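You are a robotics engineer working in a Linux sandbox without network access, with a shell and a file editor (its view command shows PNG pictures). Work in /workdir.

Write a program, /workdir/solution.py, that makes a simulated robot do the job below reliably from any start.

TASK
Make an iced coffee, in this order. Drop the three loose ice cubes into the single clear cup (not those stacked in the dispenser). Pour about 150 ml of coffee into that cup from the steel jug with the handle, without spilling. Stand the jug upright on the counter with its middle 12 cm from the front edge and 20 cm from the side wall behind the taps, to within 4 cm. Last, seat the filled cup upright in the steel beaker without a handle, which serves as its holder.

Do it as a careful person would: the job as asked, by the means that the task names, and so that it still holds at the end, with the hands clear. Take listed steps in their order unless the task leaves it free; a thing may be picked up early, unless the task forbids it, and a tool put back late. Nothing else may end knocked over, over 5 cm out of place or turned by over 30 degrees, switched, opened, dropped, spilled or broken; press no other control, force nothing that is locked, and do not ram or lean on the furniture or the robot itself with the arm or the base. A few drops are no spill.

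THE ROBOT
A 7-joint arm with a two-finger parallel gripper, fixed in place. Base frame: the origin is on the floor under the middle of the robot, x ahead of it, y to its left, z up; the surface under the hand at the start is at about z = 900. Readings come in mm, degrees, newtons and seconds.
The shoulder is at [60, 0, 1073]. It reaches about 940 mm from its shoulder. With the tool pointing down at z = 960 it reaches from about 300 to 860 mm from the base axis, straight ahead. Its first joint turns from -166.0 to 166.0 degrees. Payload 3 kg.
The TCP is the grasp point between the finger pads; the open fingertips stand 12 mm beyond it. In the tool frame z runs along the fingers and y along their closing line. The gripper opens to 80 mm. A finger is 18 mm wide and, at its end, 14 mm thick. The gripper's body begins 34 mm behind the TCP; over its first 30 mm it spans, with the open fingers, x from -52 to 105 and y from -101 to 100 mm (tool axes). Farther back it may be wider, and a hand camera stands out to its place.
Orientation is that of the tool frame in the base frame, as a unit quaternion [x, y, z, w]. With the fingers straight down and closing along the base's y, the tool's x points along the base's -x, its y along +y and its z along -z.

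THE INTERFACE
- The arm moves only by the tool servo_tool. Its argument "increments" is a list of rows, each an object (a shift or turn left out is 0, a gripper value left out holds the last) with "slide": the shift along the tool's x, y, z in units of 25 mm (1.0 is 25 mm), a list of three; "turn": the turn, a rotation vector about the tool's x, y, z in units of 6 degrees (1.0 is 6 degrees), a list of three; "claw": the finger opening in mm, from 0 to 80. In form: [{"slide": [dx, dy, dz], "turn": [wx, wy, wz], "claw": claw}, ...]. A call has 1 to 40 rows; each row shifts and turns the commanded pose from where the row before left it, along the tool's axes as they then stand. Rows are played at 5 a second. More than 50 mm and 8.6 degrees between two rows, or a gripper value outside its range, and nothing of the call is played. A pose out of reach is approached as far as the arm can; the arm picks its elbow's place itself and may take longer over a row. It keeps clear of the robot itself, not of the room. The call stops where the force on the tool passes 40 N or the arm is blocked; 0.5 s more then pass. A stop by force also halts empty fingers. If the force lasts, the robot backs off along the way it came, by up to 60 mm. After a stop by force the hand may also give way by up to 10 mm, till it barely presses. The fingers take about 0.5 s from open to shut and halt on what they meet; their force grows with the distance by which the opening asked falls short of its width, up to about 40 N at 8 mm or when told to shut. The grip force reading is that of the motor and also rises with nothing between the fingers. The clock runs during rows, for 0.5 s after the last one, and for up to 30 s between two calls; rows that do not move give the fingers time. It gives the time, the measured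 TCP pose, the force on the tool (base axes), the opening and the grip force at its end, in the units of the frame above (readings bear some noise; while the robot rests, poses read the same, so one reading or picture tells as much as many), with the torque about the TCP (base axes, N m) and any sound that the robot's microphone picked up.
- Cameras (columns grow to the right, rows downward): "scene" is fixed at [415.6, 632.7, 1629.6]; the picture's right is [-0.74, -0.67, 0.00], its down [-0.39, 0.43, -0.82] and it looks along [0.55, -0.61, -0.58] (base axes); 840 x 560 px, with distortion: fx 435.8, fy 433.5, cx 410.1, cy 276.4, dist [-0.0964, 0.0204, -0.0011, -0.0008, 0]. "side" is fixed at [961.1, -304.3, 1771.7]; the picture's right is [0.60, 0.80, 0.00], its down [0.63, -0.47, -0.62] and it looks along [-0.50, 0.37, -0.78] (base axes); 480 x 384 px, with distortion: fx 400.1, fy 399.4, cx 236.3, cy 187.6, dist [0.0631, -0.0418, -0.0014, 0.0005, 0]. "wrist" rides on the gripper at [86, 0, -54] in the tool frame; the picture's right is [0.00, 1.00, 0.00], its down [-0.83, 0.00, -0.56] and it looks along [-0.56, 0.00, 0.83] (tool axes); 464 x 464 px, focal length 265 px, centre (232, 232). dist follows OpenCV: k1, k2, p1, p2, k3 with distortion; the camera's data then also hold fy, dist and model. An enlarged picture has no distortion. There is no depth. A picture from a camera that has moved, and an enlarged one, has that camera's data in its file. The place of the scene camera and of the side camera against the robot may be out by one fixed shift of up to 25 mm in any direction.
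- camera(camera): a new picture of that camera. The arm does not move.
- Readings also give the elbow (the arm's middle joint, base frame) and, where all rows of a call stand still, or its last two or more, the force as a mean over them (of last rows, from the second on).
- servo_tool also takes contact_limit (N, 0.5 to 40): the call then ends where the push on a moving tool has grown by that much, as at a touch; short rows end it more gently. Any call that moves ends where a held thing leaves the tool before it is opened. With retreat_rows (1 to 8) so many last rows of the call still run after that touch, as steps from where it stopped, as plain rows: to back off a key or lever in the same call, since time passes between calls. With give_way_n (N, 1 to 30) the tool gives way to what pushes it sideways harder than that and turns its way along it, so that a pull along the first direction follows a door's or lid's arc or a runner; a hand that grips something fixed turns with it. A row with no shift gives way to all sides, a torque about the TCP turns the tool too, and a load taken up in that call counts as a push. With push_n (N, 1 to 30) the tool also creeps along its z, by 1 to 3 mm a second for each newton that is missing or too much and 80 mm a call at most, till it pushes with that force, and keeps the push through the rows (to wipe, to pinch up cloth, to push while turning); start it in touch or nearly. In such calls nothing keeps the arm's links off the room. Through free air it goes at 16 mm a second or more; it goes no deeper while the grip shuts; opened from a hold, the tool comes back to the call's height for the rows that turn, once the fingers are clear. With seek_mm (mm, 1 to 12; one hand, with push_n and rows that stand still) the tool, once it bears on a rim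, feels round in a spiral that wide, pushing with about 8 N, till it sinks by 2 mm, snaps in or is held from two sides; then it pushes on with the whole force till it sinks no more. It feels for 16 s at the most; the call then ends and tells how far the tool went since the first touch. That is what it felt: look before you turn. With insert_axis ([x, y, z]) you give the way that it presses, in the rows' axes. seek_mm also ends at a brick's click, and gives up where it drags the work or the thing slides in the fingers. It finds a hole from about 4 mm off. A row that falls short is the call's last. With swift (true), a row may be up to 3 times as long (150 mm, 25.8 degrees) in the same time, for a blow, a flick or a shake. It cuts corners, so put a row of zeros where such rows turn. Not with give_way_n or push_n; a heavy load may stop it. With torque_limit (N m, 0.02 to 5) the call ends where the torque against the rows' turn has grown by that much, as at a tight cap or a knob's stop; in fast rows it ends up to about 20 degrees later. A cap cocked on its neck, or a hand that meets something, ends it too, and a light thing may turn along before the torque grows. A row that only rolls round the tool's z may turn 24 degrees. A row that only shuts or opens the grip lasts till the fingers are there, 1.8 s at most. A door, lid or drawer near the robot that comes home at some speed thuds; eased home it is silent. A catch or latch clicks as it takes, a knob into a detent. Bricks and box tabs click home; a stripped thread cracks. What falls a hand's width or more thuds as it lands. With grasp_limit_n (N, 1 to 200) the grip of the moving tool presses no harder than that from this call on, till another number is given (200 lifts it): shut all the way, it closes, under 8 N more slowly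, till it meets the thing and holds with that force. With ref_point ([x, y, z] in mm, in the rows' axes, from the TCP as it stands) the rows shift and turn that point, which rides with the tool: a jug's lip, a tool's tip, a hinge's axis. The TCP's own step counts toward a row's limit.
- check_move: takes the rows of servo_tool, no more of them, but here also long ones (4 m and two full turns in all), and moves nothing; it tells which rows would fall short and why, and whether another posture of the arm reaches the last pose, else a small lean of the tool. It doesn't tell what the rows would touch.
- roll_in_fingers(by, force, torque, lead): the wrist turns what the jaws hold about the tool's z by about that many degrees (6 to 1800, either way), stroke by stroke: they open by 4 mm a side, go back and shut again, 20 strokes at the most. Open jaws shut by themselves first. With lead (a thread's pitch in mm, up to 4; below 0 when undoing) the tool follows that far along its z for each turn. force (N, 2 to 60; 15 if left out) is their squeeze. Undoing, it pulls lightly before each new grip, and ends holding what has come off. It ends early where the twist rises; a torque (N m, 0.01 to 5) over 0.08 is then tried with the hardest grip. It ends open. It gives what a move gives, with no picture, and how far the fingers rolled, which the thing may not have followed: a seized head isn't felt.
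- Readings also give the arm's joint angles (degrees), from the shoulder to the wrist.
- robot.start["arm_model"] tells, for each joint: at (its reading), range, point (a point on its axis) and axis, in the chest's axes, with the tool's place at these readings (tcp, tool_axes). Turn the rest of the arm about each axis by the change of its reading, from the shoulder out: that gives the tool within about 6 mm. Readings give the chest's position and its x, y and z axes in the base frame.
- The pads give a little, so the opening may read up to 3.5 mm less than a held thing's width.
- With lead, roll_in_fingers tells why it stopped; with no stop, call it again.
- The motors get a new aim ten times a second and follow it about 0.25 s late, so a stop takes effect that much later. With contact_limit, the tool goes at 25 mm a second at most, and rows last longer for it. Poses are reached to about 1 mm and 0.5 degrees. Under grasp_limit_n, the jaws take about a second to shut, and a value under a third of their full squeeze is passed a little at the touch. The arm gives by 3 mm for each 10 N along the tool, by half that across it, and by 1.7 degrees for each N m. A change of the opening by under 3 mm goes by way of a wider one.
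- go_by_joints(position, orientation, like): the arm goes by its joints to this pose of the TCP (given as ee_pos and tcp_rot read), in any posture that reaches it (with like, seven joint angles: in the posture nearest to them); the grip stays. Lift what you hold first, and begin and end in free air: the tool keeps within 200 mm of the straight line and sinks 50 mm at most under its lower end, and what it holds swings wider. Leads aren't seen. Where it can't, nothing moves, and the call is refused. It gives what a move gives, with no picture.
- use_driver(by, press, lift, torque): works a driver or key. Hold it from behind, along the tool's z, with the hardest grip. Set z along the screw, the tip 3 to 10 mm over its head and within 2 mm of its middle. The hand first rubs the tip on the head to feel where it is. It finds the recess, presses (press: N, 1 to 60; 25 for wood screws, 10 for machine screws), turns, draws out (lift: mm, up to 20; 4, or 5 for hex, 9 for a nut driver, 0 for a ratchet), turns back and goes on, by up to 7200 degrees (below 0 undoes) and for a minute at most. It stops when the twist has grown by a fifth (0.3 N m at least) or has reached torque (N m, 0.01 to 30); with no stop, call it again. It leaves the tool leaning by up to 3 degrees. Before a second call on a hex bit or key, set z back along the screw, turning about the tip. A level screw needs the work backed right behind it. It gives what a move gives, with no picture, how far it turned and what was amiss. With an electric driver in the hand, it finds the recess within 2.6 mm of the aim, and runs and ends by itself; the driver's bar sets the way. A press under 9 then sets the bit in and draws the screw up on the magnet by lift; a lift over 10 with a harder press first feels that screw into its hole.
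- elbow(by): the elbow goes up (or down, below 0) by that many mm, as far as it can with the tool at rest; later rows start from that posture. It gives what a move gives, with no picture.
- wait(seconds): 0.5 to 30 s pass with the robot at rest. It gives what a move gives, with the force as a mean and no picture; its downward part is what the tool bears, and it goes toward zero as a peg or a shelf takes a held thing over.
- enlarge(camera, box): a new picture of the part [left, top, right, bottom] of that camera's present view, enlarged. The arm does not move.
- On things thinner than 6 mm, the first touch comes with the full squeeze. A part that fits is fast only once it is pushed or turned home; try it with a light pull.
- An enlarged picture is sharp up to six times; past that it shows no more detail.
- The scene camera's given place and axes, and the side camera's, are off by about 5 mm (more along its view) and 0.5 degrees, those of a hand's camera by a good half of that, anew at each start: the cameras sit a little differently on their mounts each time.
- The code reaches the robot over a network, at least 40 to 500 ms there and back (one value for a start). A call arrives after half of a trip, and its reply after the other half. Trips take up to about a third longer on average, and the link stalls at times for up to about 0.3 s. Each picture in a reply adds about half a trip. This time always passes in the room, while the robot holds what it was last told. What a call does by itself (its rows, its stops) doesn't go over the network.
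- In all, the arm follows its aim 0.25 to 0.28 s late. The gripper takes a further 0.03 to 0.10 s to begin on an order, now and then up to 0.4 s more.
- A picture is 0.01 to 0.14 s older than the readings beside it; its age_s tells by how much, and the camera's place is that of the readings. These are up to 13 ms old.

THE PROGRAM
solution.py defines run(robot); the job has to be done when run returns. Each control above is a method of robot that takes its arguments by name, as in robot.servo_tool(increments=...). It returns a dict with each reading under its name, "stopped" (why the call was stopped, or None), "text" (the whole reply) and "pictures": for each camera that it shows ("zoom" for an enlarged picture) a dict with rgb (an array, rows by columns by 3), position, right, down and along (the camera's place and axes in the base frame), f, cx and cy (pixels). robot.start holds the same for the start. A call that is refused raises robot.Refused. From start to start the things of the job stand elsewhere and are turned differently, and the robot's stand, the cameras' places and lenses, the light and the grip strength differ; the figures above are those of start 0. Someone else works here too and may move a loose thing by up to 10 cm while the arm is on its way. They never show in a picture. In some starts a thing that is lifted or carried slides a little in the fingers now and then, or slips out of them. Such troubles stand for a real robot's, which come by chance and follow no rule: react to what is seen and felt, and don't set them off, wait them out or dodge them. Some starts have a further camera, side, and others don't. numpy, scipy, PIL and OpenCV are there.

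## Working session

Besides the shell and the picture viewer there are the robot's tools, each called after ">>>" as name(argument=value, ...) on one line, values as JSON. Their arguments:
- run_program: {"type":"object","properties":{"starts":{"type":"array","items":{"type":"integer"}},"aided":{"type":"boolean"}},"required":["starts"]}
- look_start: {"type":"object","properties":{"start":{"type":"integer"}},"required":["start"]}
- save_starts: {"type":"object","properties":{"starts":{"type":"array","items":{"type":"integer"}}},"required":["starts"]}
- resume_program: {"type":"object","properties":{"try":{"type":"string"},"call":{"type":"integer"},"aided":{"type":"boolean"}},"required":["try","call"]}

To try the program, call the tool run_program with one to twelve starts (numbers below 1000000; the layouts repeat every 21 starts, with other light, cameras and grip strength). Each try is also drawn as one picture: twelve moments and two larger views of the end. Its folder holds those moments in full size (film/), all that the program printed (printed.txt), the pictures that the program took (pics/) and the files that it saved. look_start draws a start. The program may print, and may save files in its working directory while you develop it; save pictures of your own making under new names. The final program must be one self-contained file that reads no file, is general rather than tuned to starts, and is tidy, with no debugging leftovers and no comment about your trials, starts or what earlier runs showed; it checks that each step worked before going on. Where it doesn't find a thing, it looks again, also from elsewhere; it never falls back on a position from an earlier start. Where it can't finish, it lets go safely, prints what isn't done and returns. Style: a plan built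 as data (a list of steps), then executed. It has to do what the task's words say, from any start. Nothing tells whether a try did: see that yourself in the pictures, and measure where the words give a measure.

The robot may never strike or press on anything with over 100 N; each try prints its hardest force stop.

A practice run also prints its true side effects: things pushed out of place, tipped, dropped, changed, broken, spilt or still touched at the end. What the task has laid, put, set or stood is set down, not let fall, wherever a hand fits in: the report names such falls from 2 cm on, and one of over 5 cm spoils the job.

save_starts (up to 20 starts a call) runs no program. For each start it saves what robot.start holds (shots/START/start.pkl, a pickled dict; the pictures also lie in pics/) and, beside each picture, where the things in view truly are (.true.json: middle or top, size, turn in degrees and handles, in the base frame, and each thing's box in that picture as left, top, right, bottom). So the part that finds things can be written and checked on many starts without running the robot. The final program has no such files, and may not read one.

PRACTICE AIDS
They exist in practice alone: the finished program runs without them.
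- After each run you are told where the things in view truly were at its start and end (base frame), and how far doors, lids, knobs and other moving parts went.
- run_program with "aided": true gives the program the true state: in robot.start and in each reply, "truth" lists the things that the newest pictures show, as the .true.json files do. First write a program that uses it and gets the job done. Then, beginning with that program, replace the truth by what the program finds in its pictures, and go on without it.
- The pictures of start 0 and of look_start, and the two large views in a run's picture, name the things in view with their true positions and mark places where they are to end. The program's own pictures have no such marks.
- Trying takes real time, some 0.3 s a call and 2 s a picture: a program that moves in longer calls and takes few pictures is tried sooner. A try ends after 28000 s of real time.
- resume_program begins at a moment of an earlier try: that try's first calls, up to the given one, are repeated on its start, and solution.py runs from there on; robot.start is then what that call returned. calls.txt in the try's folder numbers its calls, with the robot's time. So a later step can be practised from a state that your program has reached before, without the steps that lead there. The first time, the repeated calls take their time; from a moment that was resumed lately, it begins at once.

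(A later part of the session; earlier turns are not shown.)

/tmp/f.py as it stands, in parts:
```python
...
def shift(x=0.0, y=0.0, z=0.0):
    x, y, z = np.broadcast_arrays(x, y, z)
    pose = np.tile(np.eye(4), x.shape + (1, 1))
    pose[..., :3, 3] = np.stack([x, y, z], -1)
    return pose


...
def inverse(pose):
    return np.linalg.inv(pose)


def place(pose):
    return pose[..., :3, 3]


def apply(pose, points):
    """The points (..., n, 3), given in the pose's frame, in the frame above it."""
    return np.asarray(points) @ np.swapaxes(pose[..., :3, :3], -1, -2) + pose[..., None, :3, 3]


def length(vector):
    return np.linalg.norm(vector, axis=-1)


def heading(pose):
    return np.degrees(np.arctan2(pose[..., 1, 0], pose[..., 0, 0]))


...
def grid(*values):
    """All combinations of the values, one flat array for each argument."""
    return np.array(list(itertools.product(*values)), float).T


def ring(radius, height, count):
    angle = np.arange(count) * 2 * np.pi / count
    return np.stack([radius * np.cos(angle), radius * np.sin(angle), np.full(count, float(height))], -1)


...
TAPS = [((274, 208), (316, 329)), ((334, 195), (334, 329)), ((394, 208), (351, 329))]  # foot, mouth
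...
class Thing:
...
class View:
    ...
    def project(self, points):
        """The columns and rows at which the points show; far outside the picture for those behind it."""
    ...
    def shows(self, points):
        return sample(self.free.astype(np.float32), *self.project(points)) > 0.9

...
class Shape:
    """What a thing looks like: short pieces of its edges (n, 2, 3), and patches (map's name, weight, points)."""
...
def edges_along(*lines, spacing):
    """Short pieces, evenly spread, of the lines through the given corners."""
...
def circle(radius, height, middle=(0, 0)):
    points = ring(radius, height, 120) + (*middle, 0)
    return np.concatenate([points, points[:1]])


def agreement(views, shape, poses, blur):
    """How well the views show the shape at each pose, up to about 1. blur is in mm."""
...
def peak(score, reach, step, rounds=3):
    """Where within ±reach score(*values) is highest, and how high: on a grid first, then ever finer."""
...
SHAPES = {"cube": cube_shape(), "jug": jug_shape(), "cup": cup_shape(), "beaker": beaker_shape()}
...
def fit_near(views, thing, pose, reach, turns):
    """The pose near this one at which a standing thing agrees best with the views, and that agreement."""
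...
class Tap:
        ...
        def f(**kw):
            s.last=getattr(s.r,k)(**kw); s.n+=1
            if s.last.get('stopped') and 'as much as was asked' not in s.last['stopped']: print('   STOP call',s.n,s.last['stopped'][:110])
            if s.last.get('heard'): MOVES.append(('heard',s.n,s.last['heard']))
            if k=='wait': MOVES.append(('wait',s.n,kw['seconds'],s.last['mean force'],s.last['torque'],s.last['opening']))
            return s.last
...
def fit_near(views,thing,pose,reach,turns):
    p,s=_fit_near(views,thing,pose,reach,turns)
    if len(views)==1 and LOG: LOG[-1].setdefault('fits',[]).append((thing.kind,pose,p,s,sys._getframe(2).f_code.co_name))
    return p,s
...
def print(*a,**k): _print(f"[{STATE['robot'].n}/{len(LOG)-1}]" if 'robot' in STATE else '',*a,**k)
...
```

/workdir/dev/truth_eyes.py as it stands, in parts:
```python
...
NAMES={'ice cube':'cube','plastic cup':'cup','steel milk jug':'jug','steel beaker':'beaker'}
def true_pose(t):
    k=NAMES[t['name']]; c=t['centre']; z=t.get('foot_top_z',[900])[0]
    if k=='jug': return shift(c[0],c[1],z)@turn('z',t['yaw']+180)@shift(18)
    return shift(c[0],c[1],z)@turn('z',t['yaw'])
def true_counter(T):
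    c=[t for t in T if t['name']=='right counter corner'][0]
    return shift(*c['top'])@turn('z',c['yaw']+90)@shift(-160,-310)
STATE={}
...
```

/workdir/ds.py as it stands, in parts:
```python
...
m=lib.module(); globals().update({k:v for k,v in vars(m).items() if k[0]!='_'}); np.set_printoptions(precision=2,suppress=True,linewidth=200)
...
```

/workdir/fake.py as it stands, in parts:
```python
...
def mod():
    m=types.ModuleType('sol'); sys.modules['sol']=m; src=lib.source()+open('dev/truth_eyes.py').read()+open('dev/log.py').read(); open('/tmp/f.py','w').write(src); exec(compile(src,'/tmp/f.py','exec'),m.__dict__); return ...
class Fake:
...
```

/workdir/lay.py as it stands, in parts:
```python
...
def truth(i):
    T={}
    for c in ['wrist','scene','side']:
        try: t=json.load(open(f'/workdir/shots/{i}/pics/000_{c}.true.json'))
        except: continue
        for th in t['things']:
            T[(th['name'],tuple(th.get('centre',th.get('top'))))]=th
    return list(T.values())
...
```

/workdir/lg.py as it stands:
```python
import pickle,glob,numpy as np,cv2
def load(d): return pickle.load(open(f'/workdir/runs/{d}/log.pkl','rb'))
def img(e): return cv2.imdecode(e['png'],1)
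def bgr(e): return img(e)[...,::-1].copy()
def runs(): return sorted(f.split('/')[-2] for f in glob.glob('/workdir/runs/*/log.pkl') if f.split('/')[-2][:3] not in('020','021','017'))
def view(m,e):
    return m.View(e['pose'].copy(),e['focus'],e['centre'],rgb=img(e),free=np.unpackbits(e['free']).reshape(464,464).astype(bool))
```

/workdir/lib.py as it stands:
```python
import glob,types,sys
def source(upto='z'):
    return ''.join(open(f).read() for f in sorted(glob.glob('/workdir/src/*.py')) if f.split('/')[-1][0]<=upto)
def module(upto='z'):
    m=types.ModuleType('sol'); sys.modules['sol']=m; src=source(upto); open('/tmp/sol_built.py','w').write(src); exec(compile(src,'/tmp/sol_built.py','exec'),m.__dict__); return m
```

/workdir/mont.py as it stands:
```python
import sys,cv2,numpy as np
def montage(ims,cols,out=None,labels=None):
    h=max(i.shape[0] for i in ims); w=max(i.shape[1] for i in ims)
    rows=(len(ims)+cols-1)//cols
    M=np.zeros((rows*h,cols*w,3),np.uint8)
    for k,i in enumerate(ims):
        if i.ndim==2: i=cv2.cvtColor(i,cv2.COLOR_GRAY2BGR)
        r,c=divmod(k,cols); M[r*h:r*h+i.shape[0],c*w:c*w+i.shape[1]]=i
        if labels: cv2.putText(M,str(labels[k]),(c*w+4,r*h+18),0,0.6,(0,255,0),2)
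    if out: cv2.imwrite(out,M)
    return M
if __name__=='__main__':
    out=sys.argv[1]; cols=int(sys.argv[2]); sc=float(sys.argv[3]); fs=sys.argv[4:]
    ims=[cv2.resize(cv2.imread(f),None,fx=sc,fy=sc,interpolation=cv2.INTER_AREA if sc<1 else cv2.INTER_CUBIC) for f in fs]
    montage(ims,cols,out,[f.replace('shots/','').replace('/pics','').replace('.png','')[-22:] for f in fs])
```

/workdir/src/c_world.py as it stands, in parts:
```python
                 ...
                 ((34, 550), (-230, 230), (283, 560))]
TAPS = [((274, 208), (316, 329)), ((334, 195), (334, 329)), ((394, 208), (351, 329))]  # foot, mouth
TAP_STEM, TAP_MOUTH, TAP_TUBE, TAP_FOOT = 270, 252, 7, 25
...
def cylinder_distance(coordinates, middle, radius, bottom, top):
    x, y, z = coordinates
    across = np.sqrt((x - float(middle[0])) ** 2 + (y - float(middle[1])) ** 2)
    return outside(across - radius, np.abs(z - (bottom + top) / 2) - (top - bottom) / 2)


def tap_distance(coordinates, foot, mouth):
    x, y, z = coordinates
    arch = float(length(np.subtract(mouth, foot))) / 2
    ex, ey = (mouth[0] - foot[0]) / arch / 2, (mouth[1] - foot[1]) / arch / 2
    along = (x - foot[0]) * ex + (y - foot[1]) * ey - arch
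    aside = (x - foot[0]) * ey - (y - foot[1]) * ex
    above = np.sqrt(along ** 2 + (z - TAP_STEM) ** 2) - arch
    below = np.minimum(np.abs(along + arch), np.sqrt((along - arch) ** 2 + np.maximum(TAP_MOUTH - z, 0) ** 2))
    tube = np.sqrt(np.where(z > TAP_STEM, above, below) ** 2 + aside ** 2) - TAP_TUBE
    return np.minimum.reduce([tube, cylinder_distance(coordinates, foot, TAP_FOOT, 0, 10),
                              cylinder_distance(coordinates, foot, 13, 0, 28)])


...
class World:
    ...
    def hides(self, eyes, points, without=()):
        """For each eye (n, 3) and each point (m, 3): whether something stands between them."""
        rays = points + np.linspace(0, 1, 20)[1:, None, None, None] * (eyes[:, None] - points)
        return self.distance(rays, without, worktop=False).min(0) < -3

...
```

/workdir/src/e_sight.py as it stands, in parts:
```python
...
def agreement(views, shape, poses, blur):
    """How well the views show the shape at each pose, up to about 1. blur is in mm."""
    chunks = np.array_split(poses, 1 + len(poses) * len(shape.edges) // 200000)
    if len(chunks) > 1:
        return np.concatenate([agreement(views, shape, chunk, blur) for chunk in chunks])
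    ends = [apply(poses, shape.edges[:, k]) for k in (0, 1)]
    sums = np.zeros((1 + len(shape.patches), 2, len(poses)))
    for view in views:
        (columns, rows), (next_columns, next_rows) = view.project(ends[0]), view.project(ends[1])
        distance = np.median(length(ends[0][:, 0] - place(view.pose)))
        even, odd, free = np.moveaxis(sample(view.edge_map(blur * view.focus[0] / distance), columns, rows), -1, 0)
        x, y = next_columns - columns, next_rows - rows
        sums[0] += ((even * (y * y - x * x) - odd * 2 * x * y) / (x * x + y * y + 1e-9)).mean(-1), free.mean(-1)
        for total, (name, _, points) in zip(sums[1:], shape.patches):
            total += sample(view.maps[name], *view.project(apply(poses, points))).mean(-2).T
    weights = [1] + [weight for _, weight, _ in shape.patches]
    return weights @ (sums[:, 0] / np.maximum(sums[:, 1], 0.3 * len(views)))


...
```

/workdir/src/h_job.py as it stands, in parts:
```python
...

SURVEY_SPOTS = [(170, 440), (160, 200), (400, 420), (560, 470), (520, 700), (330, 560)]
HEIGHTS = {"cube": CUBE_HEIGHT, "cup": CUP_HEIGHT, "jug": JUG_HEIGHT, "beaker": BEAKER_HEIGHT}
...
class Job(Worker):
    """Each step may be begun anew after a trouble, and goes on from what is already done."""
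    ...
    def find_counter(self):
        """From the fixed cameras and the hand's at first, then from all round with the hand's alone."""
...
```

>>> run_program(starts=[4,6,8,10,11,13], aided=true)

```text
start 4: the program ran to its end; ended at 400 s after 159 calls; force stops 0; side effects: none; picture: runs/028_start4/film.png
truly, at the start (base frame, mm): ice cube middle [453.0, 266.0, 909.0], turned 38.0 degrees; plastic cup middle [362.0, 461.0, 959.0], turned 31.0 degrees; ice cube middle [274.0, 272.0, 909.0], turned -126.0 degrees; ice cube middle [566.0, 163.0, 909.0], turned 30.0 degrees; steel milk jug middle [202.0, 386.0, 955.0], turned 52.0 degrees; right counter corner top [382.0, 269.0, 900.0], turned -45.0 degrees; steel beaker middle [298.0, 747.0, 944.0], turned -11.0 degrees
truly, at the end (base frame, mm): ice cube middle [305.0, 764.0, 979.0], turned -35.0 degrees; plastic cup middle [298.0, 747.0, 983.0], turned 91.0 degrees; ice cube middle [304.0, 736.0, 979.0], turned -30.0 degrees; ice cube middle [284.0, 744.0, 977.0], turned -123.0 degrees; steel milk jug middle [424.0, 166.0, 955.0], turned 167.0 degrees; right counter corner top [382.0, 269.0, 900.0], turned -45.0 degrees; steel beaker middle [298.0, 747.0, 944.0], turned -11.0 degrees
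truly, parts that move: right pick-up tray slides from 0 (shut) to 135 (open) mm: 0 at the start, 0 to 0 on the way, 0 at the end; middle pick-up tray slides from 0 (shut) to 135 (open) mm: 0 at the start, 0 to 0 on the way, 0 at the end; left pick-up tray slides from 0 (shut) to 135 (open) mm: 0 at the start, 0 to 0 on the way, 0 at the end
[15/6] done: find the counter
[15/6] done: find the things
[34/13] done: drop ice cube 1 into the cup
[53/20] done: drop ice cube 2 into the cup
[72/27] done: drop ice cube 3 into the cup
[126/42] 136 ml are poured
[126/42] done: pour the coffee
[135/45] done: stand the jug at its place
[157/53] done: seat the cup in the beaker
[159/54] done: see that the jug is still at its place
[159/54] cpu 28 pictures 55

start 6: the program ran to its end; ended at 418 s after 168 calls; force stops 0; side effects: none; picture: runs/028_start6/film.png
truly, at the start (base frame, mm): ice cube middle [514.0, -108.0, 909.0], turned -51.0 degrees; plastic cup middle [745.0, 284.0, 959.0], turned 24.0 degrees; ice cube middle [406.0, -136.0, 909.0], turned -120.0 degrees; ice cube middle [418.0, -258.0, 909.0], turned 135.0 degrees; steel milk jug middle [448.0, 2.0, 955.0], turned 19.0 degrees; right counter corner top [460.0, -80.0, 900.0], turned -90.0 degrees; steel beaker middle [769.0, 86.0, 944.0], turned -49.0 degrees
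truly, at the end (base frame, mm): ice cube middle [751.0, 89.0, 979.0], turned -85.0 degrees; plastic cup middle [771.0, 88.0, 982.0], turned 3.0 degrees; ice cube middle [766.0, 68.0, 979.0], turned 3.0 degrees; ice cube middle [777.0, 92.0, 978.0], turned 178.0 degrees; steel milk jug middle [424.0, -196.0, 955.0], turned 1.0 degrees; right counter corner top [460.0, -80.0, 900.0], turned -90.0 degrees; steel beaker middle [772.0, 88.0, 944.0], turned -48.0 degrees
truly, parts that move: right pick-up tray slides from 0 (shut) to 135 (open) mm: 0 at the start, 0 to 0 on the way, 0 at the end; americano key slides from 0 (shut) to 2 (open) mm: -0 at the start, -0 to -0 on the way, -0 at the end; lungo key slides from 0 (shut) to 2 (open) mm: -0 at the start, -0 to -0 on the way, -0 at the end; double key slides from 0 (shut) to 2 (open) mm: -0 at the start, -0 to -0 on the way, -0 at the end; espresso key slides from 0 (shut) to 2 (open) mm: -0 at the start, -0 to -0 on the way, -0 at the end; standby key slides from 0 (shut) to 2 (open) mm: -0 at the start, -0 to -0 on the way, -0 at the end; ristretto key slides from 0 (shut) to 2 (open) mm: -0 at the start, -0 to -0 on the way, -0 at the end; middle pick-up tray slides from 0 (shut) to 135 (open) mm: 0 at the start, 0 to 0 on the way, 0 at the end
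[15/6] done: find the counter
[15/6] done: find the things
[34/13] done: drop ice cube 1 into the cup
[53/20] done: drop ice cube 2 into the cup
[72/27] done: drop ice cube 3 into the cup
[134/44] 154 ml are poured
[134/44] done: pour the coffee
[144/47] done: stand the jug at its place
[166/55] done: seat the cup in the beaker
[168/56] done: see that the jug is still at its place
[168/56] cpu 26 pictures 57

start 8: the program ran to its end; ended at 488 s after 171 calls; force stops 0; side effects: none; picture: runs/028_start8/film.png
truly, at the start (base frame, mm): ice cube middle [431.0, 54.0, 909.0], turned -31.0 degrees; plastic cup middle [596.0, 168.0, 959.0], turned 79.0 degrees; ice cube middle [372.0, 29.0, 909.0], turned -76.0 degrees; ice cube middle [372.0, -247.0, 909.0], turned 107.0 degrees; steel milk jug middle [368.0, 142.0, 955.0], turned -174.0 degrees; right counter corner top [460.0, -30.0, 900.0], turned -90.0 degrees; steel beaker middle [765.0, 182.0, 944.0], turned -45.0 degrees; right pick-up tray middle [477.0, 326.0, 916.0], slid to 0.0 (shut 0.0, open 135.0)
truly, at the end (base frame, mm): plastic cup middle [764.0, 183.0, 989.0], turned 98.0 degrees; ice cube middle [782.0, 177.0, 989.0], turned -100.0 degrees; ice cube middle [757.0, 169.0, 988.0], turned 177.0 degrees; steel milk jug middle [413.0, -138.0, 955.0], turned 146.0 degrees; right counter corner top [460.0, -30.0, 900.0], turned -90.0 degrees; steel beaker middle [764.0, 183.0, 944.0], turned -45.0 degrees
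truly, parts that move: right pick-up tray slides from 0 (shut) to 135 (open) mm: 0 at the start, 0 to 0 on the way, 0 at the end; americano key slides from 0 (shut) to 2 (open) mm: -0 at the start, -0 to -0 on the way, -0 at the end; lungo key slides from 0 (shut) to 2 (open) mm: -0 at the start, -0 to -0 on the way, -0 at the end; hot water key slides from 0 (shut) to 2 (open) mm: -0 at the start, -0 to -0 on the way, -0 at the end; double key slides from 0 (shut) to 2 (open) mm: -0 at the start, -0 to -0 on the way, -0 at the end; rinse key slides from 0 (shut) to 2 (open) mm: -0 at the start, -0 to -0 on the way, -0 at the end; espresso key slides from 0 (shut) to 2 (open) mm: -0 at the start, -0 to -0 on the way, -0 at the end; stop key slides from 0 (shut) to 2 (open) mm: -0 at the start, -0 to -0 on the way, -0 at the end
[15/6] done: find the counter
[15/6] done: find the things
[34/13] done: drop ice cube 1 into the cup
[53/20] done: drop ice cube 2 into the cup
[61/23] drop ice cube 3 into the cup: the cube is no longer where it was
[80/30] done: drop ice cube 3 into the cup
[138/46] 148 ml are poured
[138/46] done: pour the coffee
[147/49] done: stand the jug at its place
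[169/57] done: seat the cup in the beaker
[171/58] done: see that the jug is still at its place
[171/58] cpu 27 pictures 59

start 10: the program ran to its end; ended at 380 s after 159 calls; force stops 0; side effects: none; picture: runs/028_start10/film.png
truly, at the start (base frame, mm): ice cube middle [365.0, 188.0, 909.0], turned -87.0 degrees; plastic cup middle [429.0, 530.0, 959.0], turned 107.0 degrees; ice cube middle [563.0, 177.0, 909.0], turned 142.0 degrees; ice cube middle [406.0, 291.0, 909.0], turned -160.0 degrees; steel milk jug middle [347.0, 381.0, 955.0], turned 7.0 degrees; right counter corner top [417.0, 233.0, 900.0], turned -45.0 degrees; steel beaker middle [602.0, 575.0, 944.0], turned -152.0 degrees; right pick-up tray middle [177.0, 497.0, 916.0], slid to 0.0 (shut 0.0, open 135.0)
truly, at the end (base frame, mm): ice cube middle [615.0, 563.0, 977.0], turned -94.0 degrees; plastic cup middle [603.0, 574.0, 982.0], turned -179.0 degrees; ice cube middle [594.0, 570.0, 976.0], turned 31.0 degrees; steel milk jug middle [466.0, 131.0, 955.0], turned 151.0 degrees; right counter corner top [417.0, 233.0, 900.0], turned -45.0 degrees; steel beaker middle [603.0, 574.0, 944.0], turned -153.0 degrees
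truly, parts that move: right pick-up tray slides from 0 (shut) to 135 (open) mm: 0 at the start, 0 to 0 on the way, 0 at the end; hot water key slides from 0 (shut) to 2 (open) mm: -0 at the start, -0 to -0 on the way, -0 at the end; americano key slides from 0 (shut) to 2 (open) mm: -0 at the start, -0 to -0 on the way, -0 at the end; rinse key slides from 0 (shut) to 2 (open) mm: -0 at the start, -0 to -0 on the way, -0 at the end; lungo key slides from 0 (shut) to 2 (open) mm: -0 at the start, -0 to -0 on the way, -0 at the end; stop key slides from 0 (shut) to 2 (open) mm: -0 at the start, -0 to -0 on the way, -0 at the end; double key slides from 0 (shut) to 2 (open) mm: -0 at the start, -0 to -0 on the way, -0 at the end; espresso key slides from 0 (shut) to 2 (open) mm: -0 at the start, -0 to -0 on the way, -0 at the end
[15/6] done: find the counter
[15/6] done: find the things
[34/13] done: drop ice cube 1 into the cup
[53/20] done: drop ice cube 2 into the cup
[72/27] done: drop ice cube 3 into the cup
[126/42] 148 ml are poured
[126/42] done: pour the coffee
[135/45] done: stand the jug at its place
[157/53] done: seat the cup in the beaker
[159/54] done: see that the jug is still at its place
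[159/54] cpu 27 pictures 55

start 11: the program ran to its end; ended at 408 s after 160 calls; force stops 0; side effects: none; picture: runs/028_start11/film.png
truly, at the start (base frame, mm): ice cube middle [492.0, -128.0, 909.0], turned -77.0 degrees; plastic cup middle [759.0, 292.0, 959.0], turned 173.0 degrees; ice cube middle [550.0, -123.0, 909.0], turned -21.0 degrees; ice cube middle [474.0, -192.0, 909.0], turned 120.0 degrees; steel milk jug middle [562.0, 126.0, 955.0], turned -176.0 degrees; right counter corner top [510.0, -80.0, 900.0], turned -90.0 degrees; steel beaker middle [829.0, 68.0, 944.0], turned 83.0 degrees; right pick-up tray middle [527.0, 276.0, 916.0], slid to 0.0 (shut 0.0, open 135.0); middle pick-up tray middle [527.0, 479.0, 916.0], slid to 0.0 (shut 0.0, open 135.0)
truly, at the end (base frame, mm): ice cube middle [835.0, 80.0, 986.0], turned 9.0 degrees; plastic cup middle [831.0, 74.0, 989.0], turned 124.0 degrees; ice cube middle [833.0, 54.0, 985.0], turned 28.0 degrees; ice cube middle [813.0, 77.0, 985.0], turned -88.0 degrees; steel milk jug middle [472.0, -178.0, 955.0], turned 78.0 degrees; right counter corner top [510.0, -80.0, 900.0], turned -90.0 degrees; steel beaker middle [831.0, 74.0, 944.0], turned 81.0 degrees
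truly, parts that move: right pick-up tray slides from 0 (shut) to 135 (open) mm: 0 at the start, 0 to 0 on the way, 0 at the end; middle pick-up tray slides from 0 (shut) to 135 (open) mm: 0 at the start, 0 to 0 on the way, 0 at the end; left pick-up tray slides from 0 (shut) to 135 (open) mm: 0 at the start, 0 to 0 on the way, 0 at the end
[15/6] done: find the counter
[15/6] done: find the things
[34/13] done: drop ice cube 1 into the cup
[53/20] done: drop ice cube 2 into the cup
[72/27] done: drop ice cube 3 into the cup
[126/42] 152 ml are poured
[126/42] done: pour the coffee
[136/45] done: stand the jug at its place
[158/53] done: seat the cup in the beaker
[160/54] done: see that the jug is still at its place
[160/54] cpu 27 pictures 55

start 13: the program ran to its end; ended at 492 s after 190 calls; force stops 0; side effects: none; picture: runs/028_start13/film.png
truly, at the start (base frame, mm): ice cube middle [167.0, -464.0, 909.0], turned -106.0 degrees; plastic cup middle [610.0, -394.0, 959.0], turned -15.0 degrees; ice cube middle [298.0, -537.0, 909.0], turned 7.0 degrees; ice cube middle [272.0, -387.0, 909.0], turned -166.0 degrees; steel milk jug middle [401.0, -248.0, 955.0], turned -79.0 degrees; right counter corner top [304.0, -417.0, 900.0], turned -135.0 degrees; steel beaker middle [796.0, -467.0, 944.0], turned -42.0 degrees; right pick-up tray middle [568.0, -177.0, 916.0], slid to 0.0 (shut 0.0, open 135.0)
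truly, at the end (base frame, mm): ice cube middle [790.0, -450.0, 982.0], turned 82.0 degrees; plastic cup middle [797.0, -465.0, 982.0], turned 34.0 degrees; ice cube middle [794.0, -480.0, 981.0], turned 142.0 degrees; ice cube middle [814.0, -456.0, 981.0], turned -82.0 degrees; steel milk jug middle [207.0, -464.0, 955.0], turned 60.0 degrees; right counter corner top [304.0, -417.0, 900.0], turned -135.0 degrees; steel beaker middle [797.0, -465.0, 944.0], turned -43.0 degrees
truly, parts that move: right pick-up tray slides from 0 (shut) to 135 (open) mm: 0 at the start, 0 to 0 on the way, 0 at the end; americano key slides from 0 (shut) to 2 (open) mm: -0 at the start, -0 to -0 on the way, -0 at the end; hot water key slides from 0 (shut) to 2 (open) mm: -0 at the start, -0 to -0 on the way, -0 at the end; lungo key slides from 0 (shut) to 2 (open) mm: -0 at the start, -0 to -0 on the way, -0 at the end; rinse key slides from 0 (shut) to 2 (open) mm: -0 at the start, -0 to -0 on the way, -0 at the end; double key slides from 0 (shut) to 2 (open) mm: -0 at the start, -0 to -0 on the way, -0 at the end; stop key slides from 0 (shut) to 2 (open) mm: -0 at the start, -0 to -0 on the way, -0 at the end; espresso key slides from 0 (shut) to 2 (open) mm: -0 at the start, -0 to -0 on the way, -0 at the end
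[15/6] done: find the counter
[15/6] find the things: a cube isn't to be seen
[27/12] find the things: a cube isn't to be seen
[39/18] done: find the things
[58/25] done: drop ice cube 1 into the cup
[77/32] done: drop ice cube 2 into the cup
[84/34] drop ice cube 3 into the cup: stopped in row 25: the force on the tool changed by as much as was asked; the commanded pose now lies on the row's line, as far along as the tool got
[103/41] done: drop ice cube 3 into the cup
[157/56] 153 ml are poured
[157/56] done: pour the coffee
[166/59] done: stand the jug at its place
[188/67] done: seat the cup in the beaker
[190/68] done: see that the jug is still at its place
[190/68] cpu 57 pictures 69
```

```bash
cd /workdir && python3 - <<'E'
import lg,numpy as np
L=lg.load('028_start8'); print(L['log'][-2]['truth'])
for d in lg.runs()[-10:]:
    L=lg.load(d)
    print(d,[round(e['change'],2) for e in L['log'] if 'change' in e])
    print('   ',[(m[2],round(-m[3][2],2)) for m in L['moves'] if m[0]=='wait' and m[2]>1.6])
    tl=[t['tilt'] for e in L['log'] for t in e['truth'] if 'jug' in t['name']]
    e=[e for e in L['log'] if e['who'][1]=='inspect' and e['poured']>100 and e['held'] is None and any('cube' in t['name'] for t in e['truth']) and any('cup' in t['name'] for t in e['truth'])]
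    print('    tilt',max(tl),[[round(t['centre'][2]-[u for u in x['truth'] if 'cup' in u['name']][0]['centre'][2],1) for t in x['truth'] if 'cube' in t['name']] for x in e][:3])
E
python3 d1.py 028_start8 19 31 | cut -c1-170;  python3 d1.py 028_start13 32 38 | cut -c1-170
```

```text
[{'name': 'ice cube', 'centre': [755.0, 198.0, 989.0], 'size': [21.0, 21.0, 19.0], 'yaw': -68.0, 'tilt': 172, 'foot_top_z': [977.0, 1000.0]}, {'name': 'plastic cup', 'centre': [764.0, 183.0, 989.0], 'size': [89.0, 87.0, 118.0], 'yaw': 98.0, 'tilt': 2, 'foot_top_z': [929.0, 1050.0]}, {'name': 'ice cube', 'centre': [782.0, 177.0, 989.0], 'size': [22.0, 20.0, 19.0], 'yaw': -100.0, 'tilt': 171, 'foot_top_z': [977.0, 1000.0]}, {'name': 'ice cube', 'centre': [757.0, 169.0, 988.0], 'size': [21.0, 19.0, 19.0], 'yaw': 177.0, 'tilt': 87, 'foot_top_z': [977.0, 998.0]}, {'name': 'steel milk jug', 'centre': [413.0, -138.0, 955.0], 'size': [125.0, 86.0, 110.0], 'yaw': 146.0, 'tilt': 0, 'foot_top_z': [900.0, 1010.0], 'handles': [[362.0, -104.0, 970.0]]}, {'name': 'steel beaker', 'centre': [764.0, 183.0, 944.0], 'size': [87.0, 87.0, 88.0], 'yaw': -45.0, 'tilt': 0, 'foot_top_z': [900.0, 988.0]}]
027_start1 []
    [(20, 4.5), (2, 4.41), (2, 4.49), (2, 4.44), (2, 4.35), (2, 4.32), (2, 3.94), (2, 3.46), (10, 3.04), (15, 3.08)]
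    tilt 65 [[-3.0, -4.0, -5.0], [-3.0, -4.0, -5.0], [-3.0, -4.0, -5.0]]
027_start2 []
    [(20, 4.51), (2, 4.76), (2, 4.35), (2, 4.47), (2, 4.42), (2, 4.17), (2, 3.8), (10, 3.52), (10, 3.23), (10, 3.05), (15, 2.97)]
    tilt 68 [[-1.0, -1.0, -2.0], [-1.0, -1.0, -2.0], [-1.0, -1.0, -2.0]]
027_start5 []
    [(20, 4.57), (2, 4.55), (2, 4.39), (2, 4.6), (2, 4.59), (2, 4.35), (2, 3.94), (2, 3.51), (10, 3.21), (10, 3.0), (15, 3.08)]
    tilt 68 [[-2.0, -2.0, -4.0], [-2.0, -2.0, -4.0], [-2.0, -2.0, -4.0]]
027_start9 []
    [(20, 4.56), (2, 4.58), (2, 4.51), (2, 4.48), (2, 4.34), (2, 4.14), (2, 3.77), (10, 3.33), (10, 3.22), (10, 3.15), (10, 3.08), (15, 3.1)]
    tilt 69 [[-3.0, -3.0, -4.0], [-3.0, -3.0, -4.0], [-3.0, -3.0, -4.0]]
028_start10 [np.float64(0.41), np.float64(0.55), np.float64(0.26)]
    [(20, 4.56), (2, 4.44), (2, 4.53), (2, 4.39), (2, 4.52), (2, 4.72), (2, 4.34), (2, 4.02), (2, 3.51), (10, 3.12), (15, 3.11)]
    tilt 64 [[-6.0, -6.0, -7.0], [-6.0, -6.0, -7.0], [-6.0, -6.0, -7.0]]
028_start11 [np.float64(0.34), np.float64(0.51), np.float64(0.47)]
    [(20, 4.54), (2, 4.48), (2, 4.33), (2, 4.37), (2, 4.32), (2, 4.33), (2, 3.89), (2, 3.53), (10, 3.15), (10, 3.04), (15, 3.05)]
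    tilt 68 [[-4.0, -4.0, -4.0], [-4.0, -4.0, -4.0], [-4.0, -4.0, -4.0]]
028_start13 [np.float64(0.39), np.float64(0.54), np.float64(0.35)]
    [(20, 4.51), (2, 4.53), (2, 4.37), (2, 4.72), (2, 4.36), (2, 4.22), (2, 3.57), (10, 3.42), (10, 3.24), (10, 2.96), (15, 3.01)]
    tilt 68 [[-1.0, -2.0, -3.0], [-1.0, -2.0, -3.0], [-1.0, -2.0, -3.0]]
028_start4 [np.float64(0.29), np.float64(0.58), np.float64(0.55)]
    [(20, 4.54), (2, 4.46), (2, 4.48), (2, 4.67), (2, 4.49), (2, 4.25), (2, 3.81), (10, 3.4), (10, 3.21), (10, 3.08), (15, 3.21)]
    tilt 68 [[-3.0, -3.0, -4.0], [-3.0, -3.0, -4.0], [-3.0, -3.0, -4.0]]
028_start6 [np.float64(0.21), np.float64(0.53), np.float64(0.6)]
    [(20, 4.56), (2, 4.51), (2, 4.61), (2, 4.61), (2, 4.54), (2, 4.45), (2, 4.46), (2, 3.84), (10, 3.5), (10, 3.23), (10, 3.17), (10, 3.05), (15, 3.05)]
    tilt 69 [[-4.0, -4.0, -5.0], [-4.0, -4.0, -5.0], [-4.0, -4.0, -5.0]]
028_start8 [np.float64(0.23), np.float64(0.56), np.float64(0.17)]
    [(20, 4.44), (2, 4.55), (2, 4.38), (2, 4.32), (2, 4.47), (2, 4.14), (2, 3.65), (10, 3.45), (10, 3.15), (10, 3.03), (10, 2.95), (15, 2.99)]
    tilt 70 [[-1.0, -1.0, -2.0], [-1.0, -1.0, -2.0], [-1.0, -1.0, -2.0]]
19 50 expect/drop_cube  | cup* s0.64 d2 e1.9
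20 53 drop_cube/carry_out  | 
21 55 look_at/inspect  | cube* s0.73 d2 e0.5/5
22 58 expect/take  | cube* s0.72 d1 e1.0/0
23 61 expect/take  | cube* s0.41 d7 e7.2/-0
24 64 look_at/inspect  | cube* s0.73 d6 e1.0/5
25 66 expect/take  | cube* s0.74 d2 e2.8/4
26 69 expect/take  | cube* s0.68 d2 e1.1/4
27 73 look_at/inspect  | cup* s0.74 d1 e2.0 | beaker s0.84 d3 e2.7
28 75 expect/drop_cube  | cup* s0.70 d1 e2.2 | beaker s0.78 d4 e3.9
29 77 expect/drop_cube  | cup* s0.59 d3 e0.6
30 80 drop_cube/carry_out  | 
31 82 look_at/inspect  | jug* s1.03 d2 e2.1/0
32 77 drop_cube/carry_out  | 
33 79 look_at/inspect  | cube* s0.65 d5 e1.9/-4
34 82 expect/take  | cube* s0.77 d1 e1.1/6
35 87 look_at/inspect  | cube* s0.66 d1 e1.8/-4
36 89 expect/take  | cube* s0.66 d2 e1.8/-2
37 92 expect/take  | cube* s0.48 d2 e0.5/-4
38 96 look_at/inspect  | cup* s0.74 d2 e1.8
```

```bash
cd /workdir && cat > p4.py <<'E'
from ds import *
import sys,mont
d=sys.argv[1]; L=lg.load(d); lo,hi=int(sys.argv[2]),int(sys.argv[3]); ims=[];lab=[]
cubes={}
for e in L['log'][:hi]:
    for t in e['truth']:
        if 'cube' in t['name']: cubes[tuple(np.round(np.array(t['centre'])/10))]=t
V=[]
for i in range(lo,hi):
    e=L['log'][i]; v=lg.view(m,e); v.pose=v.pose@L['log'][-1]['mount']; V.append(v)
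for t in cubes.values():
    p=true_pose(t); th=Thing('cube',SHAPES['cube'],p)
    print(t['centre'],'all',round(fit_near(V,th,p,6,45)[1],2),[round(float(fit_near([v],th,p,3,9)[1]),2) for v in V])
    for i,v in enumerate(V):
        c,r=[int(a) for a in v.project(place(p@shift(z=10)))]
        if 0<c<464 and 0<r<464: im=cv2.copyMakeBorder(v.rgb[...,::-1].copy(),50,50,50,50,0)[r+20:r+80,c+20:c+80]
        else: im=np.zeros((60,60,3),np.uint8)
        ims.append(cv2.resize(im,None,fx=2,fy=2,interpolation=cv2.INTER_CUBIC)); lab.append(str(i+lo))
mont.montage(ims,hi-lo,'v/s.png',lab)
E
python3 p4.py 028_start13 1 13; python3 - <<'E'
import lg,numpy as np
from ds import *
L=lg.load('028_start13')
for mv in L['moves']:
    if mv[0]=='move' and 80<=mv[1]<=94: print(mv[1],np.round(mv[5],1),mv[6] and mv[6][:40],mv[7])
for i in (34,36,37):
    e=L['log'][i]; t=[t for t in e['truth'] if 'cube' in t['name'] and t['centre'][2]<912][0]
    g=inverse(true_pose(t))@e['tool']; print(i,t,g[:3].round(2), (inverse(e['counter'])@e['tool'])[:3].round(2))
E
sed -n 80,88p runs/028_start13/calls.txt | cut -c1-300
```

```text
[167.0, -464.0, 909.0] all 0.29 [0.0, 0.4, 0.0, 0.0, 0.0, 0.0, 0.6, 0.7, 0.0, 0.0, 0.0, 0.0]
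[298.0, -537.0, 909.0] all 0.5 [0.53, 0.6, 0.82, 0.83, 0.35, 0.58, 0.56, 0.27, 0.0, 0.0, 0.0, 0.0]
[272.0, -387.0, 909.0] all 0.48 [0.59, 0.66, 0.24, 0.0, 0.0, 0.77, 0.63, 0.43, 0.32, 0.0, 0.0, 0.0]
81 [1.7 0.5] None 41.9
83 [2.1 0.1] None 41.9
84 [8.1 0.1] stopped in row 25: the force on the tool 41.9
85 [1.  0.1] None 41.9
86 [1.9 0.6] None 41.9
88 [1.  0.4] None 41.9
90 [1.4 0.2] None 41.9
91 [1.8 0.2] None 41.9
94 [1.7 0.1] None 21.4
34 {'name': 'ice cube', 'centre': [298.0, -537.0, 909.0], 'size': [22.0, 20.0, 19.0], 'yaw': 7.0, 'tilt': 0, 'foot_top_z': [900.0, 919.0]} [[  0.91  -0.32   0.28 -29.29]
 [ -0.24  -0.93  -0.26  28.99]
 [  0.35   0.17  -0.92 116.5 ]] [[  0.76   0.53   0.38 195.3 ]
 [  0.56  -0.83   0.06 214.29]
 [  0.35   0.17  -0.92 116.5 ]]
36 {'name': 'ice cube', 'centre': [298.0, -537.0, 909.0], 'size': [22.0, 20.0, 19.0], 'yaw': 7.0, 'tilt': 0, 'foot_top_z': [900.0, 919.0]} [[  0.25   0.96   0.08  -9.84]
 [  0.9   -0.21  -0.38  40.5 ]
 [ -0.35   0.17  -0.92 116.  ]] [[ -0.55   0.76   0.34 198.39]
 [  0.76   0.63  -0.17 236.68]
 [ -0.35   0.17  -0.92 116.  ]]
37 {'name': 'ice cube', 'centre': [298.0, -537.0, 909.0], 'size': [22.0, 20.0, 19.0], 'yaw': 7.0, 'tilt': 0, 'foot_top_z': [900.0, 919.0]} [[ 0.23  0.97  0.09 -1.92]
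 [ 0.91 -0.18 -0.37 -0.07]
 [-0.34  0.16 -0.93 21.5 ]] [[ -0.57   0.74   0.34 235.07]
 [  0.75   0.65  -0.16 217.63]
 [ -0.34   0.16  -0.93  21.5 ]]
80 193.6 s servo_tool
81 195.7 s servo_tool
82 195.9 s camera
83 197.8 s servo_tool
84 203.6 s servo_tool
85 206.1 s servo_tool
86 208.4 s servo_tool
87 208.6 s camera
88 212.8 s servo_tool
```

View /workdir/v/s.png

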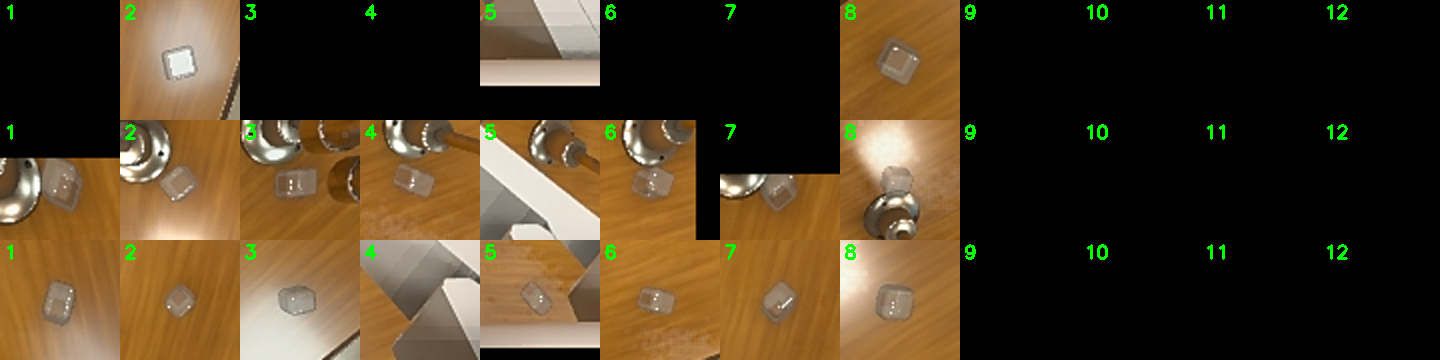

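```bash
cd /workdir && cat > p5.py <<'E'
from ds import *
import mont
from lay import truth
for k in ('cube','cup','jug','beaker'):
    P=[]
    for i in range(40):
        T=truth(i); c=true_counter(T)
        P+=[place(inverse(c)@true_pose(t))[:2] for t in T if NAMES.get(t['name'])==k]
    print(k,np.min(P,0),np.max(P,0))
ims=[]
L=lg.load('028_start13')
for i in (34,35,36,37):
    e=L['log'][i]; v=lg.view(m,e); v.pose=v.pose@e['mount']; im=cv2.resize(lg.bgr(e),None,fx=3,fy=3,interpolation=cv2.INTER_CUBIC)
    for foot,_ in TAPS[:2]:
        for r,z,col in ((25,10,(0,0,255)),(25,0,(255,0,0)),(13,28,(0,255,0))):
            for x,y in zip(*v.project(apply(e['counter'],ring(r,z,30)+(*foot,0)))): cv2.circle(im,(int(x*3),int(y*3)),1,col,-1)
    c,r=[int(a*3) for a in v.project(apply(e['counter'],[(*TAPS[0][0],10)])[0])]
    ims.append(cv2.copyMakeBorder(im,250,250,250,250,0)[max(r,0):max(r,0)+500,max(c,0):max(c,0)+500])
mont.montage(ims,2,'v/s.png',['34','35','36','37'])
E
python3 p5.py
```

```text
cube [72.  80.9] [250. 394.]
cup [281.62 321.31] [552. 685.]
jug [ 85.9  382.94] [244.93 534.14]
beaker [346. 316.] [659.   790.13]
```

View /workdir/v/s.png

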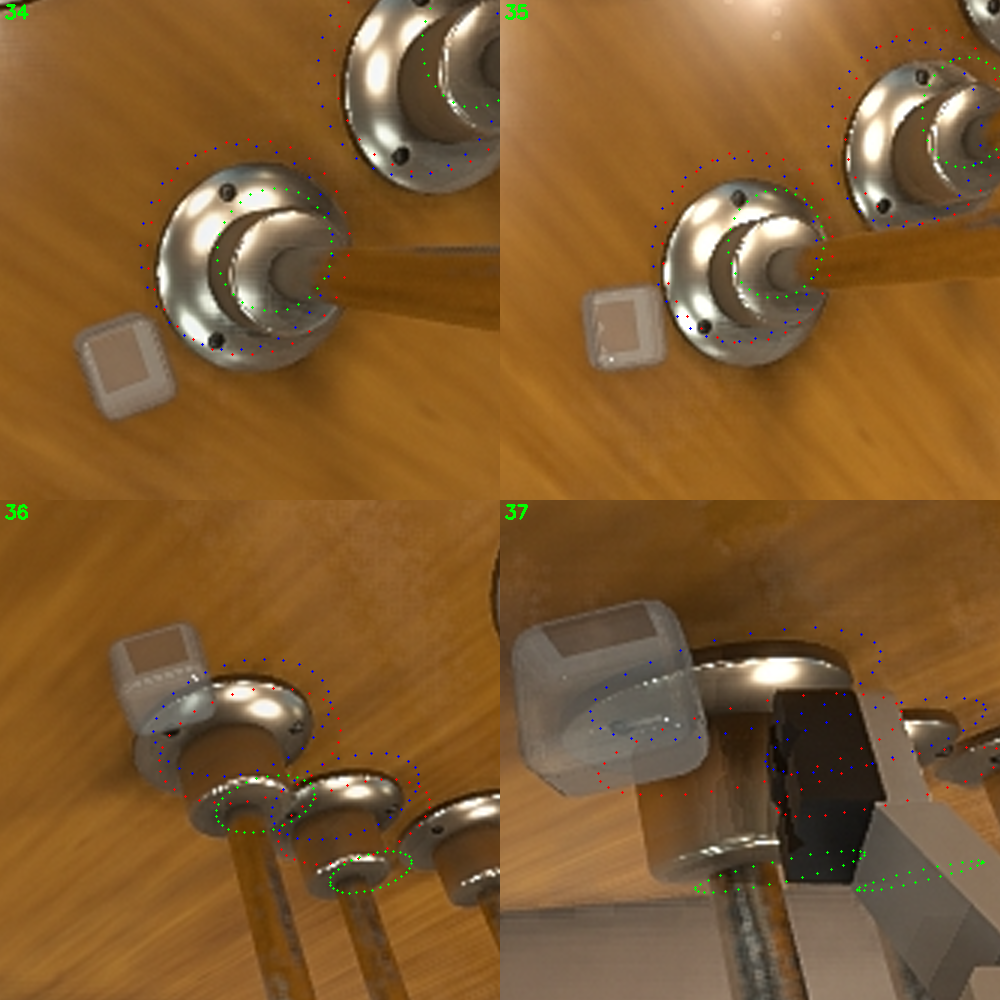

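```bash
cd /workdir && cat > p6.py <<'E'
from ds import *
from lay import truth
sh=Shape(edges_along(circle(24.5,2),circle(13,26),spacing=5))
for d in lg.runs()[-10:]:
    L=lg.load(d); s=int(d.split('start')[1]); c=true_counter(truth(s)); est=L['log'][-1]['counter']; out=[]
    V=[]
    for e in L['log']:
        v=lg.view(m,e); v.pose=v.pose@L['log'][-1]['mount']
        if length(place(v.pose)-place(c@shift(330,200)))<450 and v.shows(apply(c,ring(60,0,8)+(330,205,0))).mean()>.7: V.append(v)
    for foot,_ in TAPS:
        b,sc=peak(lambda x,y: agreement(V[:8],sh,c@shift(x+foot[0],y+foot[1]),1),(8,8),(1,1),1); out.append(np.r_[b,sc].round(1))
    print(d,len(V),*out,'counter err at tap',(place(inverse(c)@est@shift(300,200))[:2]-(300,200)).round(1),'at machine',(place(inverse(c)@est@shift(700,500))[:2]-(700,500)).round(1),round(float(heading(inverse(c)@est)),2))
E
python3 p6.py
```

```text
027_start1 1 [ 1.  -5.   0.4] [ 3.  -8.   0.3] [0.5 0.  0.2] counter err at tap [ 3.3 -1.2] at machine [2.1 0.3] 0.23
027_start2 6 [ 0.5 -5.   0.4] [ 3.  -6.5  0.4] [ 2.  -2.   0.4] counter err at tap [-0.3 -2.2] at machine [ 0.7 -3.5] -0.19
027_start5 4 [ 2.5 -4.   0.5] [ 4.5 -5.5  0.4] [5.  0.5 0.4] counter err at tap [ 0.1 -0.7] at machine [-1.1  0.9] 0.23
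027_start9 3 [ 2.5 -2.5  0.5] [ 5.5 -3.5  0.3] [4.5 0.  0.2] counter err at tap [0.2 2.4] at machine [0.2 2.4] -0.0
028_start10 4 [ 2.  -5.   0.5] [ 4.  -6.5  0.5] [ 3.  -3.   0.4] counter err at tap [-1.8 -0.6] at machine [-1.  -1.6] -0.15
028_start11 3 [ 3.5 -3.5  0.5] [ 6.  -4.5  0.4] [ 5.  -1.   0.4] counter err at tap [1.4 1.6] at machine [1.8 1.1] -0.07
028_start13 11 [ 3.  -4.   0.4] [ 5.5 -4.5  0.4] [ 2.5 -1.   0.4] counter err at tap [4.6 2.3] at machine [2.  5.7] 0.49
028_start4 5 [ 2.5 -4.   0.5] [ 4.  -5.5  0.4] [ 3.  -0.5  0.3] counter err at tap [-1.   0.7] at machine [-0.4 -0.1] -0.11
028_start6 2 [ 4.  -6.5  0.5] [ 6.5 -8.   0.4] [ 6.  -2.5  0.1] counter err at tap [ 2.3 -1. ] at machine [ 2.3 -1. ] 0.0
028_start8 2 [ 0.5 -4.5  0.4] [ 7.  -4.   0.3] [4.5 0.  0.4] counter err at tap [1.4 0. ] at machine [1.2 0.3] 0.04
```

```bash
cd /workdir && python3 - <<'E'
p='src/c_world.py'; s=open(p).read()
s=s.replace("TAPS = [((274, 208), (316, 329)), ((334, 195), (334, 329)), ((394, 208), (351, 329))]","TAPS = [((276, 204), (318, 329)), ((338, 190), (336, 329)), ((398, 206), (353, 329))]")
s=s.replace("cylinder_distance(coordinates, foot, 13, 0, 28)","cylinder_distance(coordinates, foot, 15, 0, 28)")
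open(p,'w').write(s)
p='src/h_job.py'; s=open(p).read()
s=s.replace("SURVEY_SPOTS = [(170, 440), (160, 200), (400, 420), (560, 470), (520, 700), (330, 560)]","SURVEY_SPOTS = [(170, 440), (130, 300), (120, 140), (200, 170), (400, 420), (560, 470), (520, 700), (330, 560)]")
open(p,'w').write(s)
p='src/d_view.py'; s=open(p).read()
s=s.replace("np.maximum(sums[:, 1], 0.3 * len(views)))","np.maximum(sums[:, 1], min(0.3 * len(views), 2)))")
open(p,'w').write(s)
E
cat > p7.py <<'E'
from fake import *
import io,contextlib
for i in range(21):
    S=mod(); f=Fake(S,i); r=S.Tap(f); S.STATE['robot']=r; j=S.Job(r); j.find_counter(); w=j.world
    def cnt(P): return sum(v.shows(P)&~w.hides(S.place(v.pose)[None],P)[0] for v in j.survey)
    G=S.apply(w.counter,S.grid(range(70,251,30),range(50,420,30),(10,)).T); c=cnt(G)
    H=S.apply(w.counter,S.grid(range(280,661,40),range(320,800,40),(100,)).T); h=cnt(H)
    print(i,'cubes',np.bincount(c,minlength=4)[:4],len(G),'vessels',np.bincount(h,minlength=4)[:4],len(H),[(t[0][:3],int(cnt(S.place(t[1]@S.shift(z=S.HEIGHTS[t[0]]))[None])[0])) for t in f.th],flush=True)
E
OMP_NUM_THREADS=1 python3 p7.py
```

```text
0 cubes [0 0 0 1] 91 vessels [ 0 12 17 11] 120 [('cub', 6), ('cup', 6), ('cub', 5), ('cub', 8), ('jug', 5), ('bea', 2)]
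1 cubes [ 0  0  3 18] 91 vessels [ 0 10 26 15] 120 [('cub', 4), ('cup', 2), ('cub', 6), ('cub', 4), ('jug', 6), ('bea', 6)]
2 cubes [0 0 0 0] 91 vessels [ 0  2 34 48] 120 [('cub', 5), ('cup', 5), ('cub', 5), ('cub', 5), ('jug', 4), ('bea', 2)]
3 cubes [ 0  0  0 12] 91 vessels [ 0  9 21 19] 120 [('cub', 5), ('cup', 5), ('cub', 4), ('cub', 3), ('jug', 4), ('bea', 5)]
4 cubes [ 0  0  0 12] 91 vessels [ 0  7 26 16] 120 [('cub', 7), ('cup', 6), ('cub', 7), ('cub', 4), ('jug', 4), ('bea', 4)]
5 cubes [ 0  0  0 21] 91 vessels [ 0 10 20 16] 120 [('cub', 8), ('cup', 3), ('cub', 6), ('cub', 7), ('jug', 5), ('bea', 2)]
6 cubes [ 0  0  0 14] 91 vessels [ 0  6 18 22] 120 [('cub', 7), ('cup', 3), ('cub', 5), ('cub', 4), ('jug', 6), ('bea', 6)]
7 cubes [0 0 0 0] 91 vessels [ 0  1 15 27] 120 [('cub', 4), ('cup', 5), ('cub', 4), ('cub', 4), ('jug', 4), ('bea', 6)]
8 cubes [ 0  0  3 11] 91 vessels [ 0 14 22  9] 120 [('cub', 6), ('cup', 6), ('cub', 5), ('cub', 2), ('jug', 6), ('bea', 6)]
9 cubes [0 0 0 9] 91 vessels [ 0 11 18 14] 120 [('cub', 6), ('cup', 4), ('cub', 7), ('cub', 6), ('jug', 4), ('bea', 4)]
10 cubes [0 0 0 3] 91 vessels [ 0  5 22 33] 120 [('cub', 5), ('cup', 4), ('cub', 5), ('cub', 6), ('jug', 4), ('bea', 4)]
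11 cubes [ 0  0  0 15] 91 vessels [ 0  7 15 21] 120 [('cub', 7), ('cup', 4), ('cub', 6), ('cub', 4), ('jug', 6), ('bea', 6)]
12 cubes [ 0  0  0 11] 91 vessels [ 0  5 20 31] 120 [('cub', 3), ('cup', 6), ('cub', 6), ('cub', 6), ('jug', 5), ('bea', 5)]
13 cubes [ 0  0  3 35] 91 vessels [ 0 15 18 10] 120 [('cub', 3), ('cup', 5), ('cub', 7), ('cub', 6), ('jug', 3), ('bea', 4)]
14 cubes [ 0  0  0 21] 91 vessels [ 0 10 20 16] 120 [('cub', 4), ('cup', 5), ('cub', 6), ('cub', 3), ('jug', 6), ('bea', 3)]
15 cubes [0 0 0 1] 91 vessels [ 0 13 16 13] 120 [('cub', 7), ('cup', 4), ('cub', 4), ('cub', 4), ('jug', 5), ('bea', 4)]
16 cubes [0 0 0 4] 91 vessels [ 0 13 24 29] 120 [('cub', 4), ('cup', 4), ('cub', 6), ('cub', 6), ('jug', 4), ('bea', 3)]
17 cubes [0 0 0 3] 91 vessels [ 0  3 12 40] 120 [('cub', 7), ('cup', 3), ('cub', 7), ('cub', 4), ('jug', 3), ('bea', 5)]
18 cubes [ 0  0  0 16] 91 vessels [ 0 12 14 14] 120 [('cub', 7), ('cup', 6), ('cub', 3), ('cub', 5), ('jug', 4), ('bea', 5)]
19 cubes [ 0  0  1 10] 91 vessels [ 1  1 21 17] 120 [('cub', 5), ('cup', 4), ('cub', 5), ('cub', 3), ('jug', 4), ('bea', 3)]
20 cubes [ 0  0  0 21] 91 vessels [ 0  6 16 17] 120 [('cub', 4), ('cup', 5), ('cub', 6), ('cub', 4), ('jug', 5), ('bea', 1)]
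```

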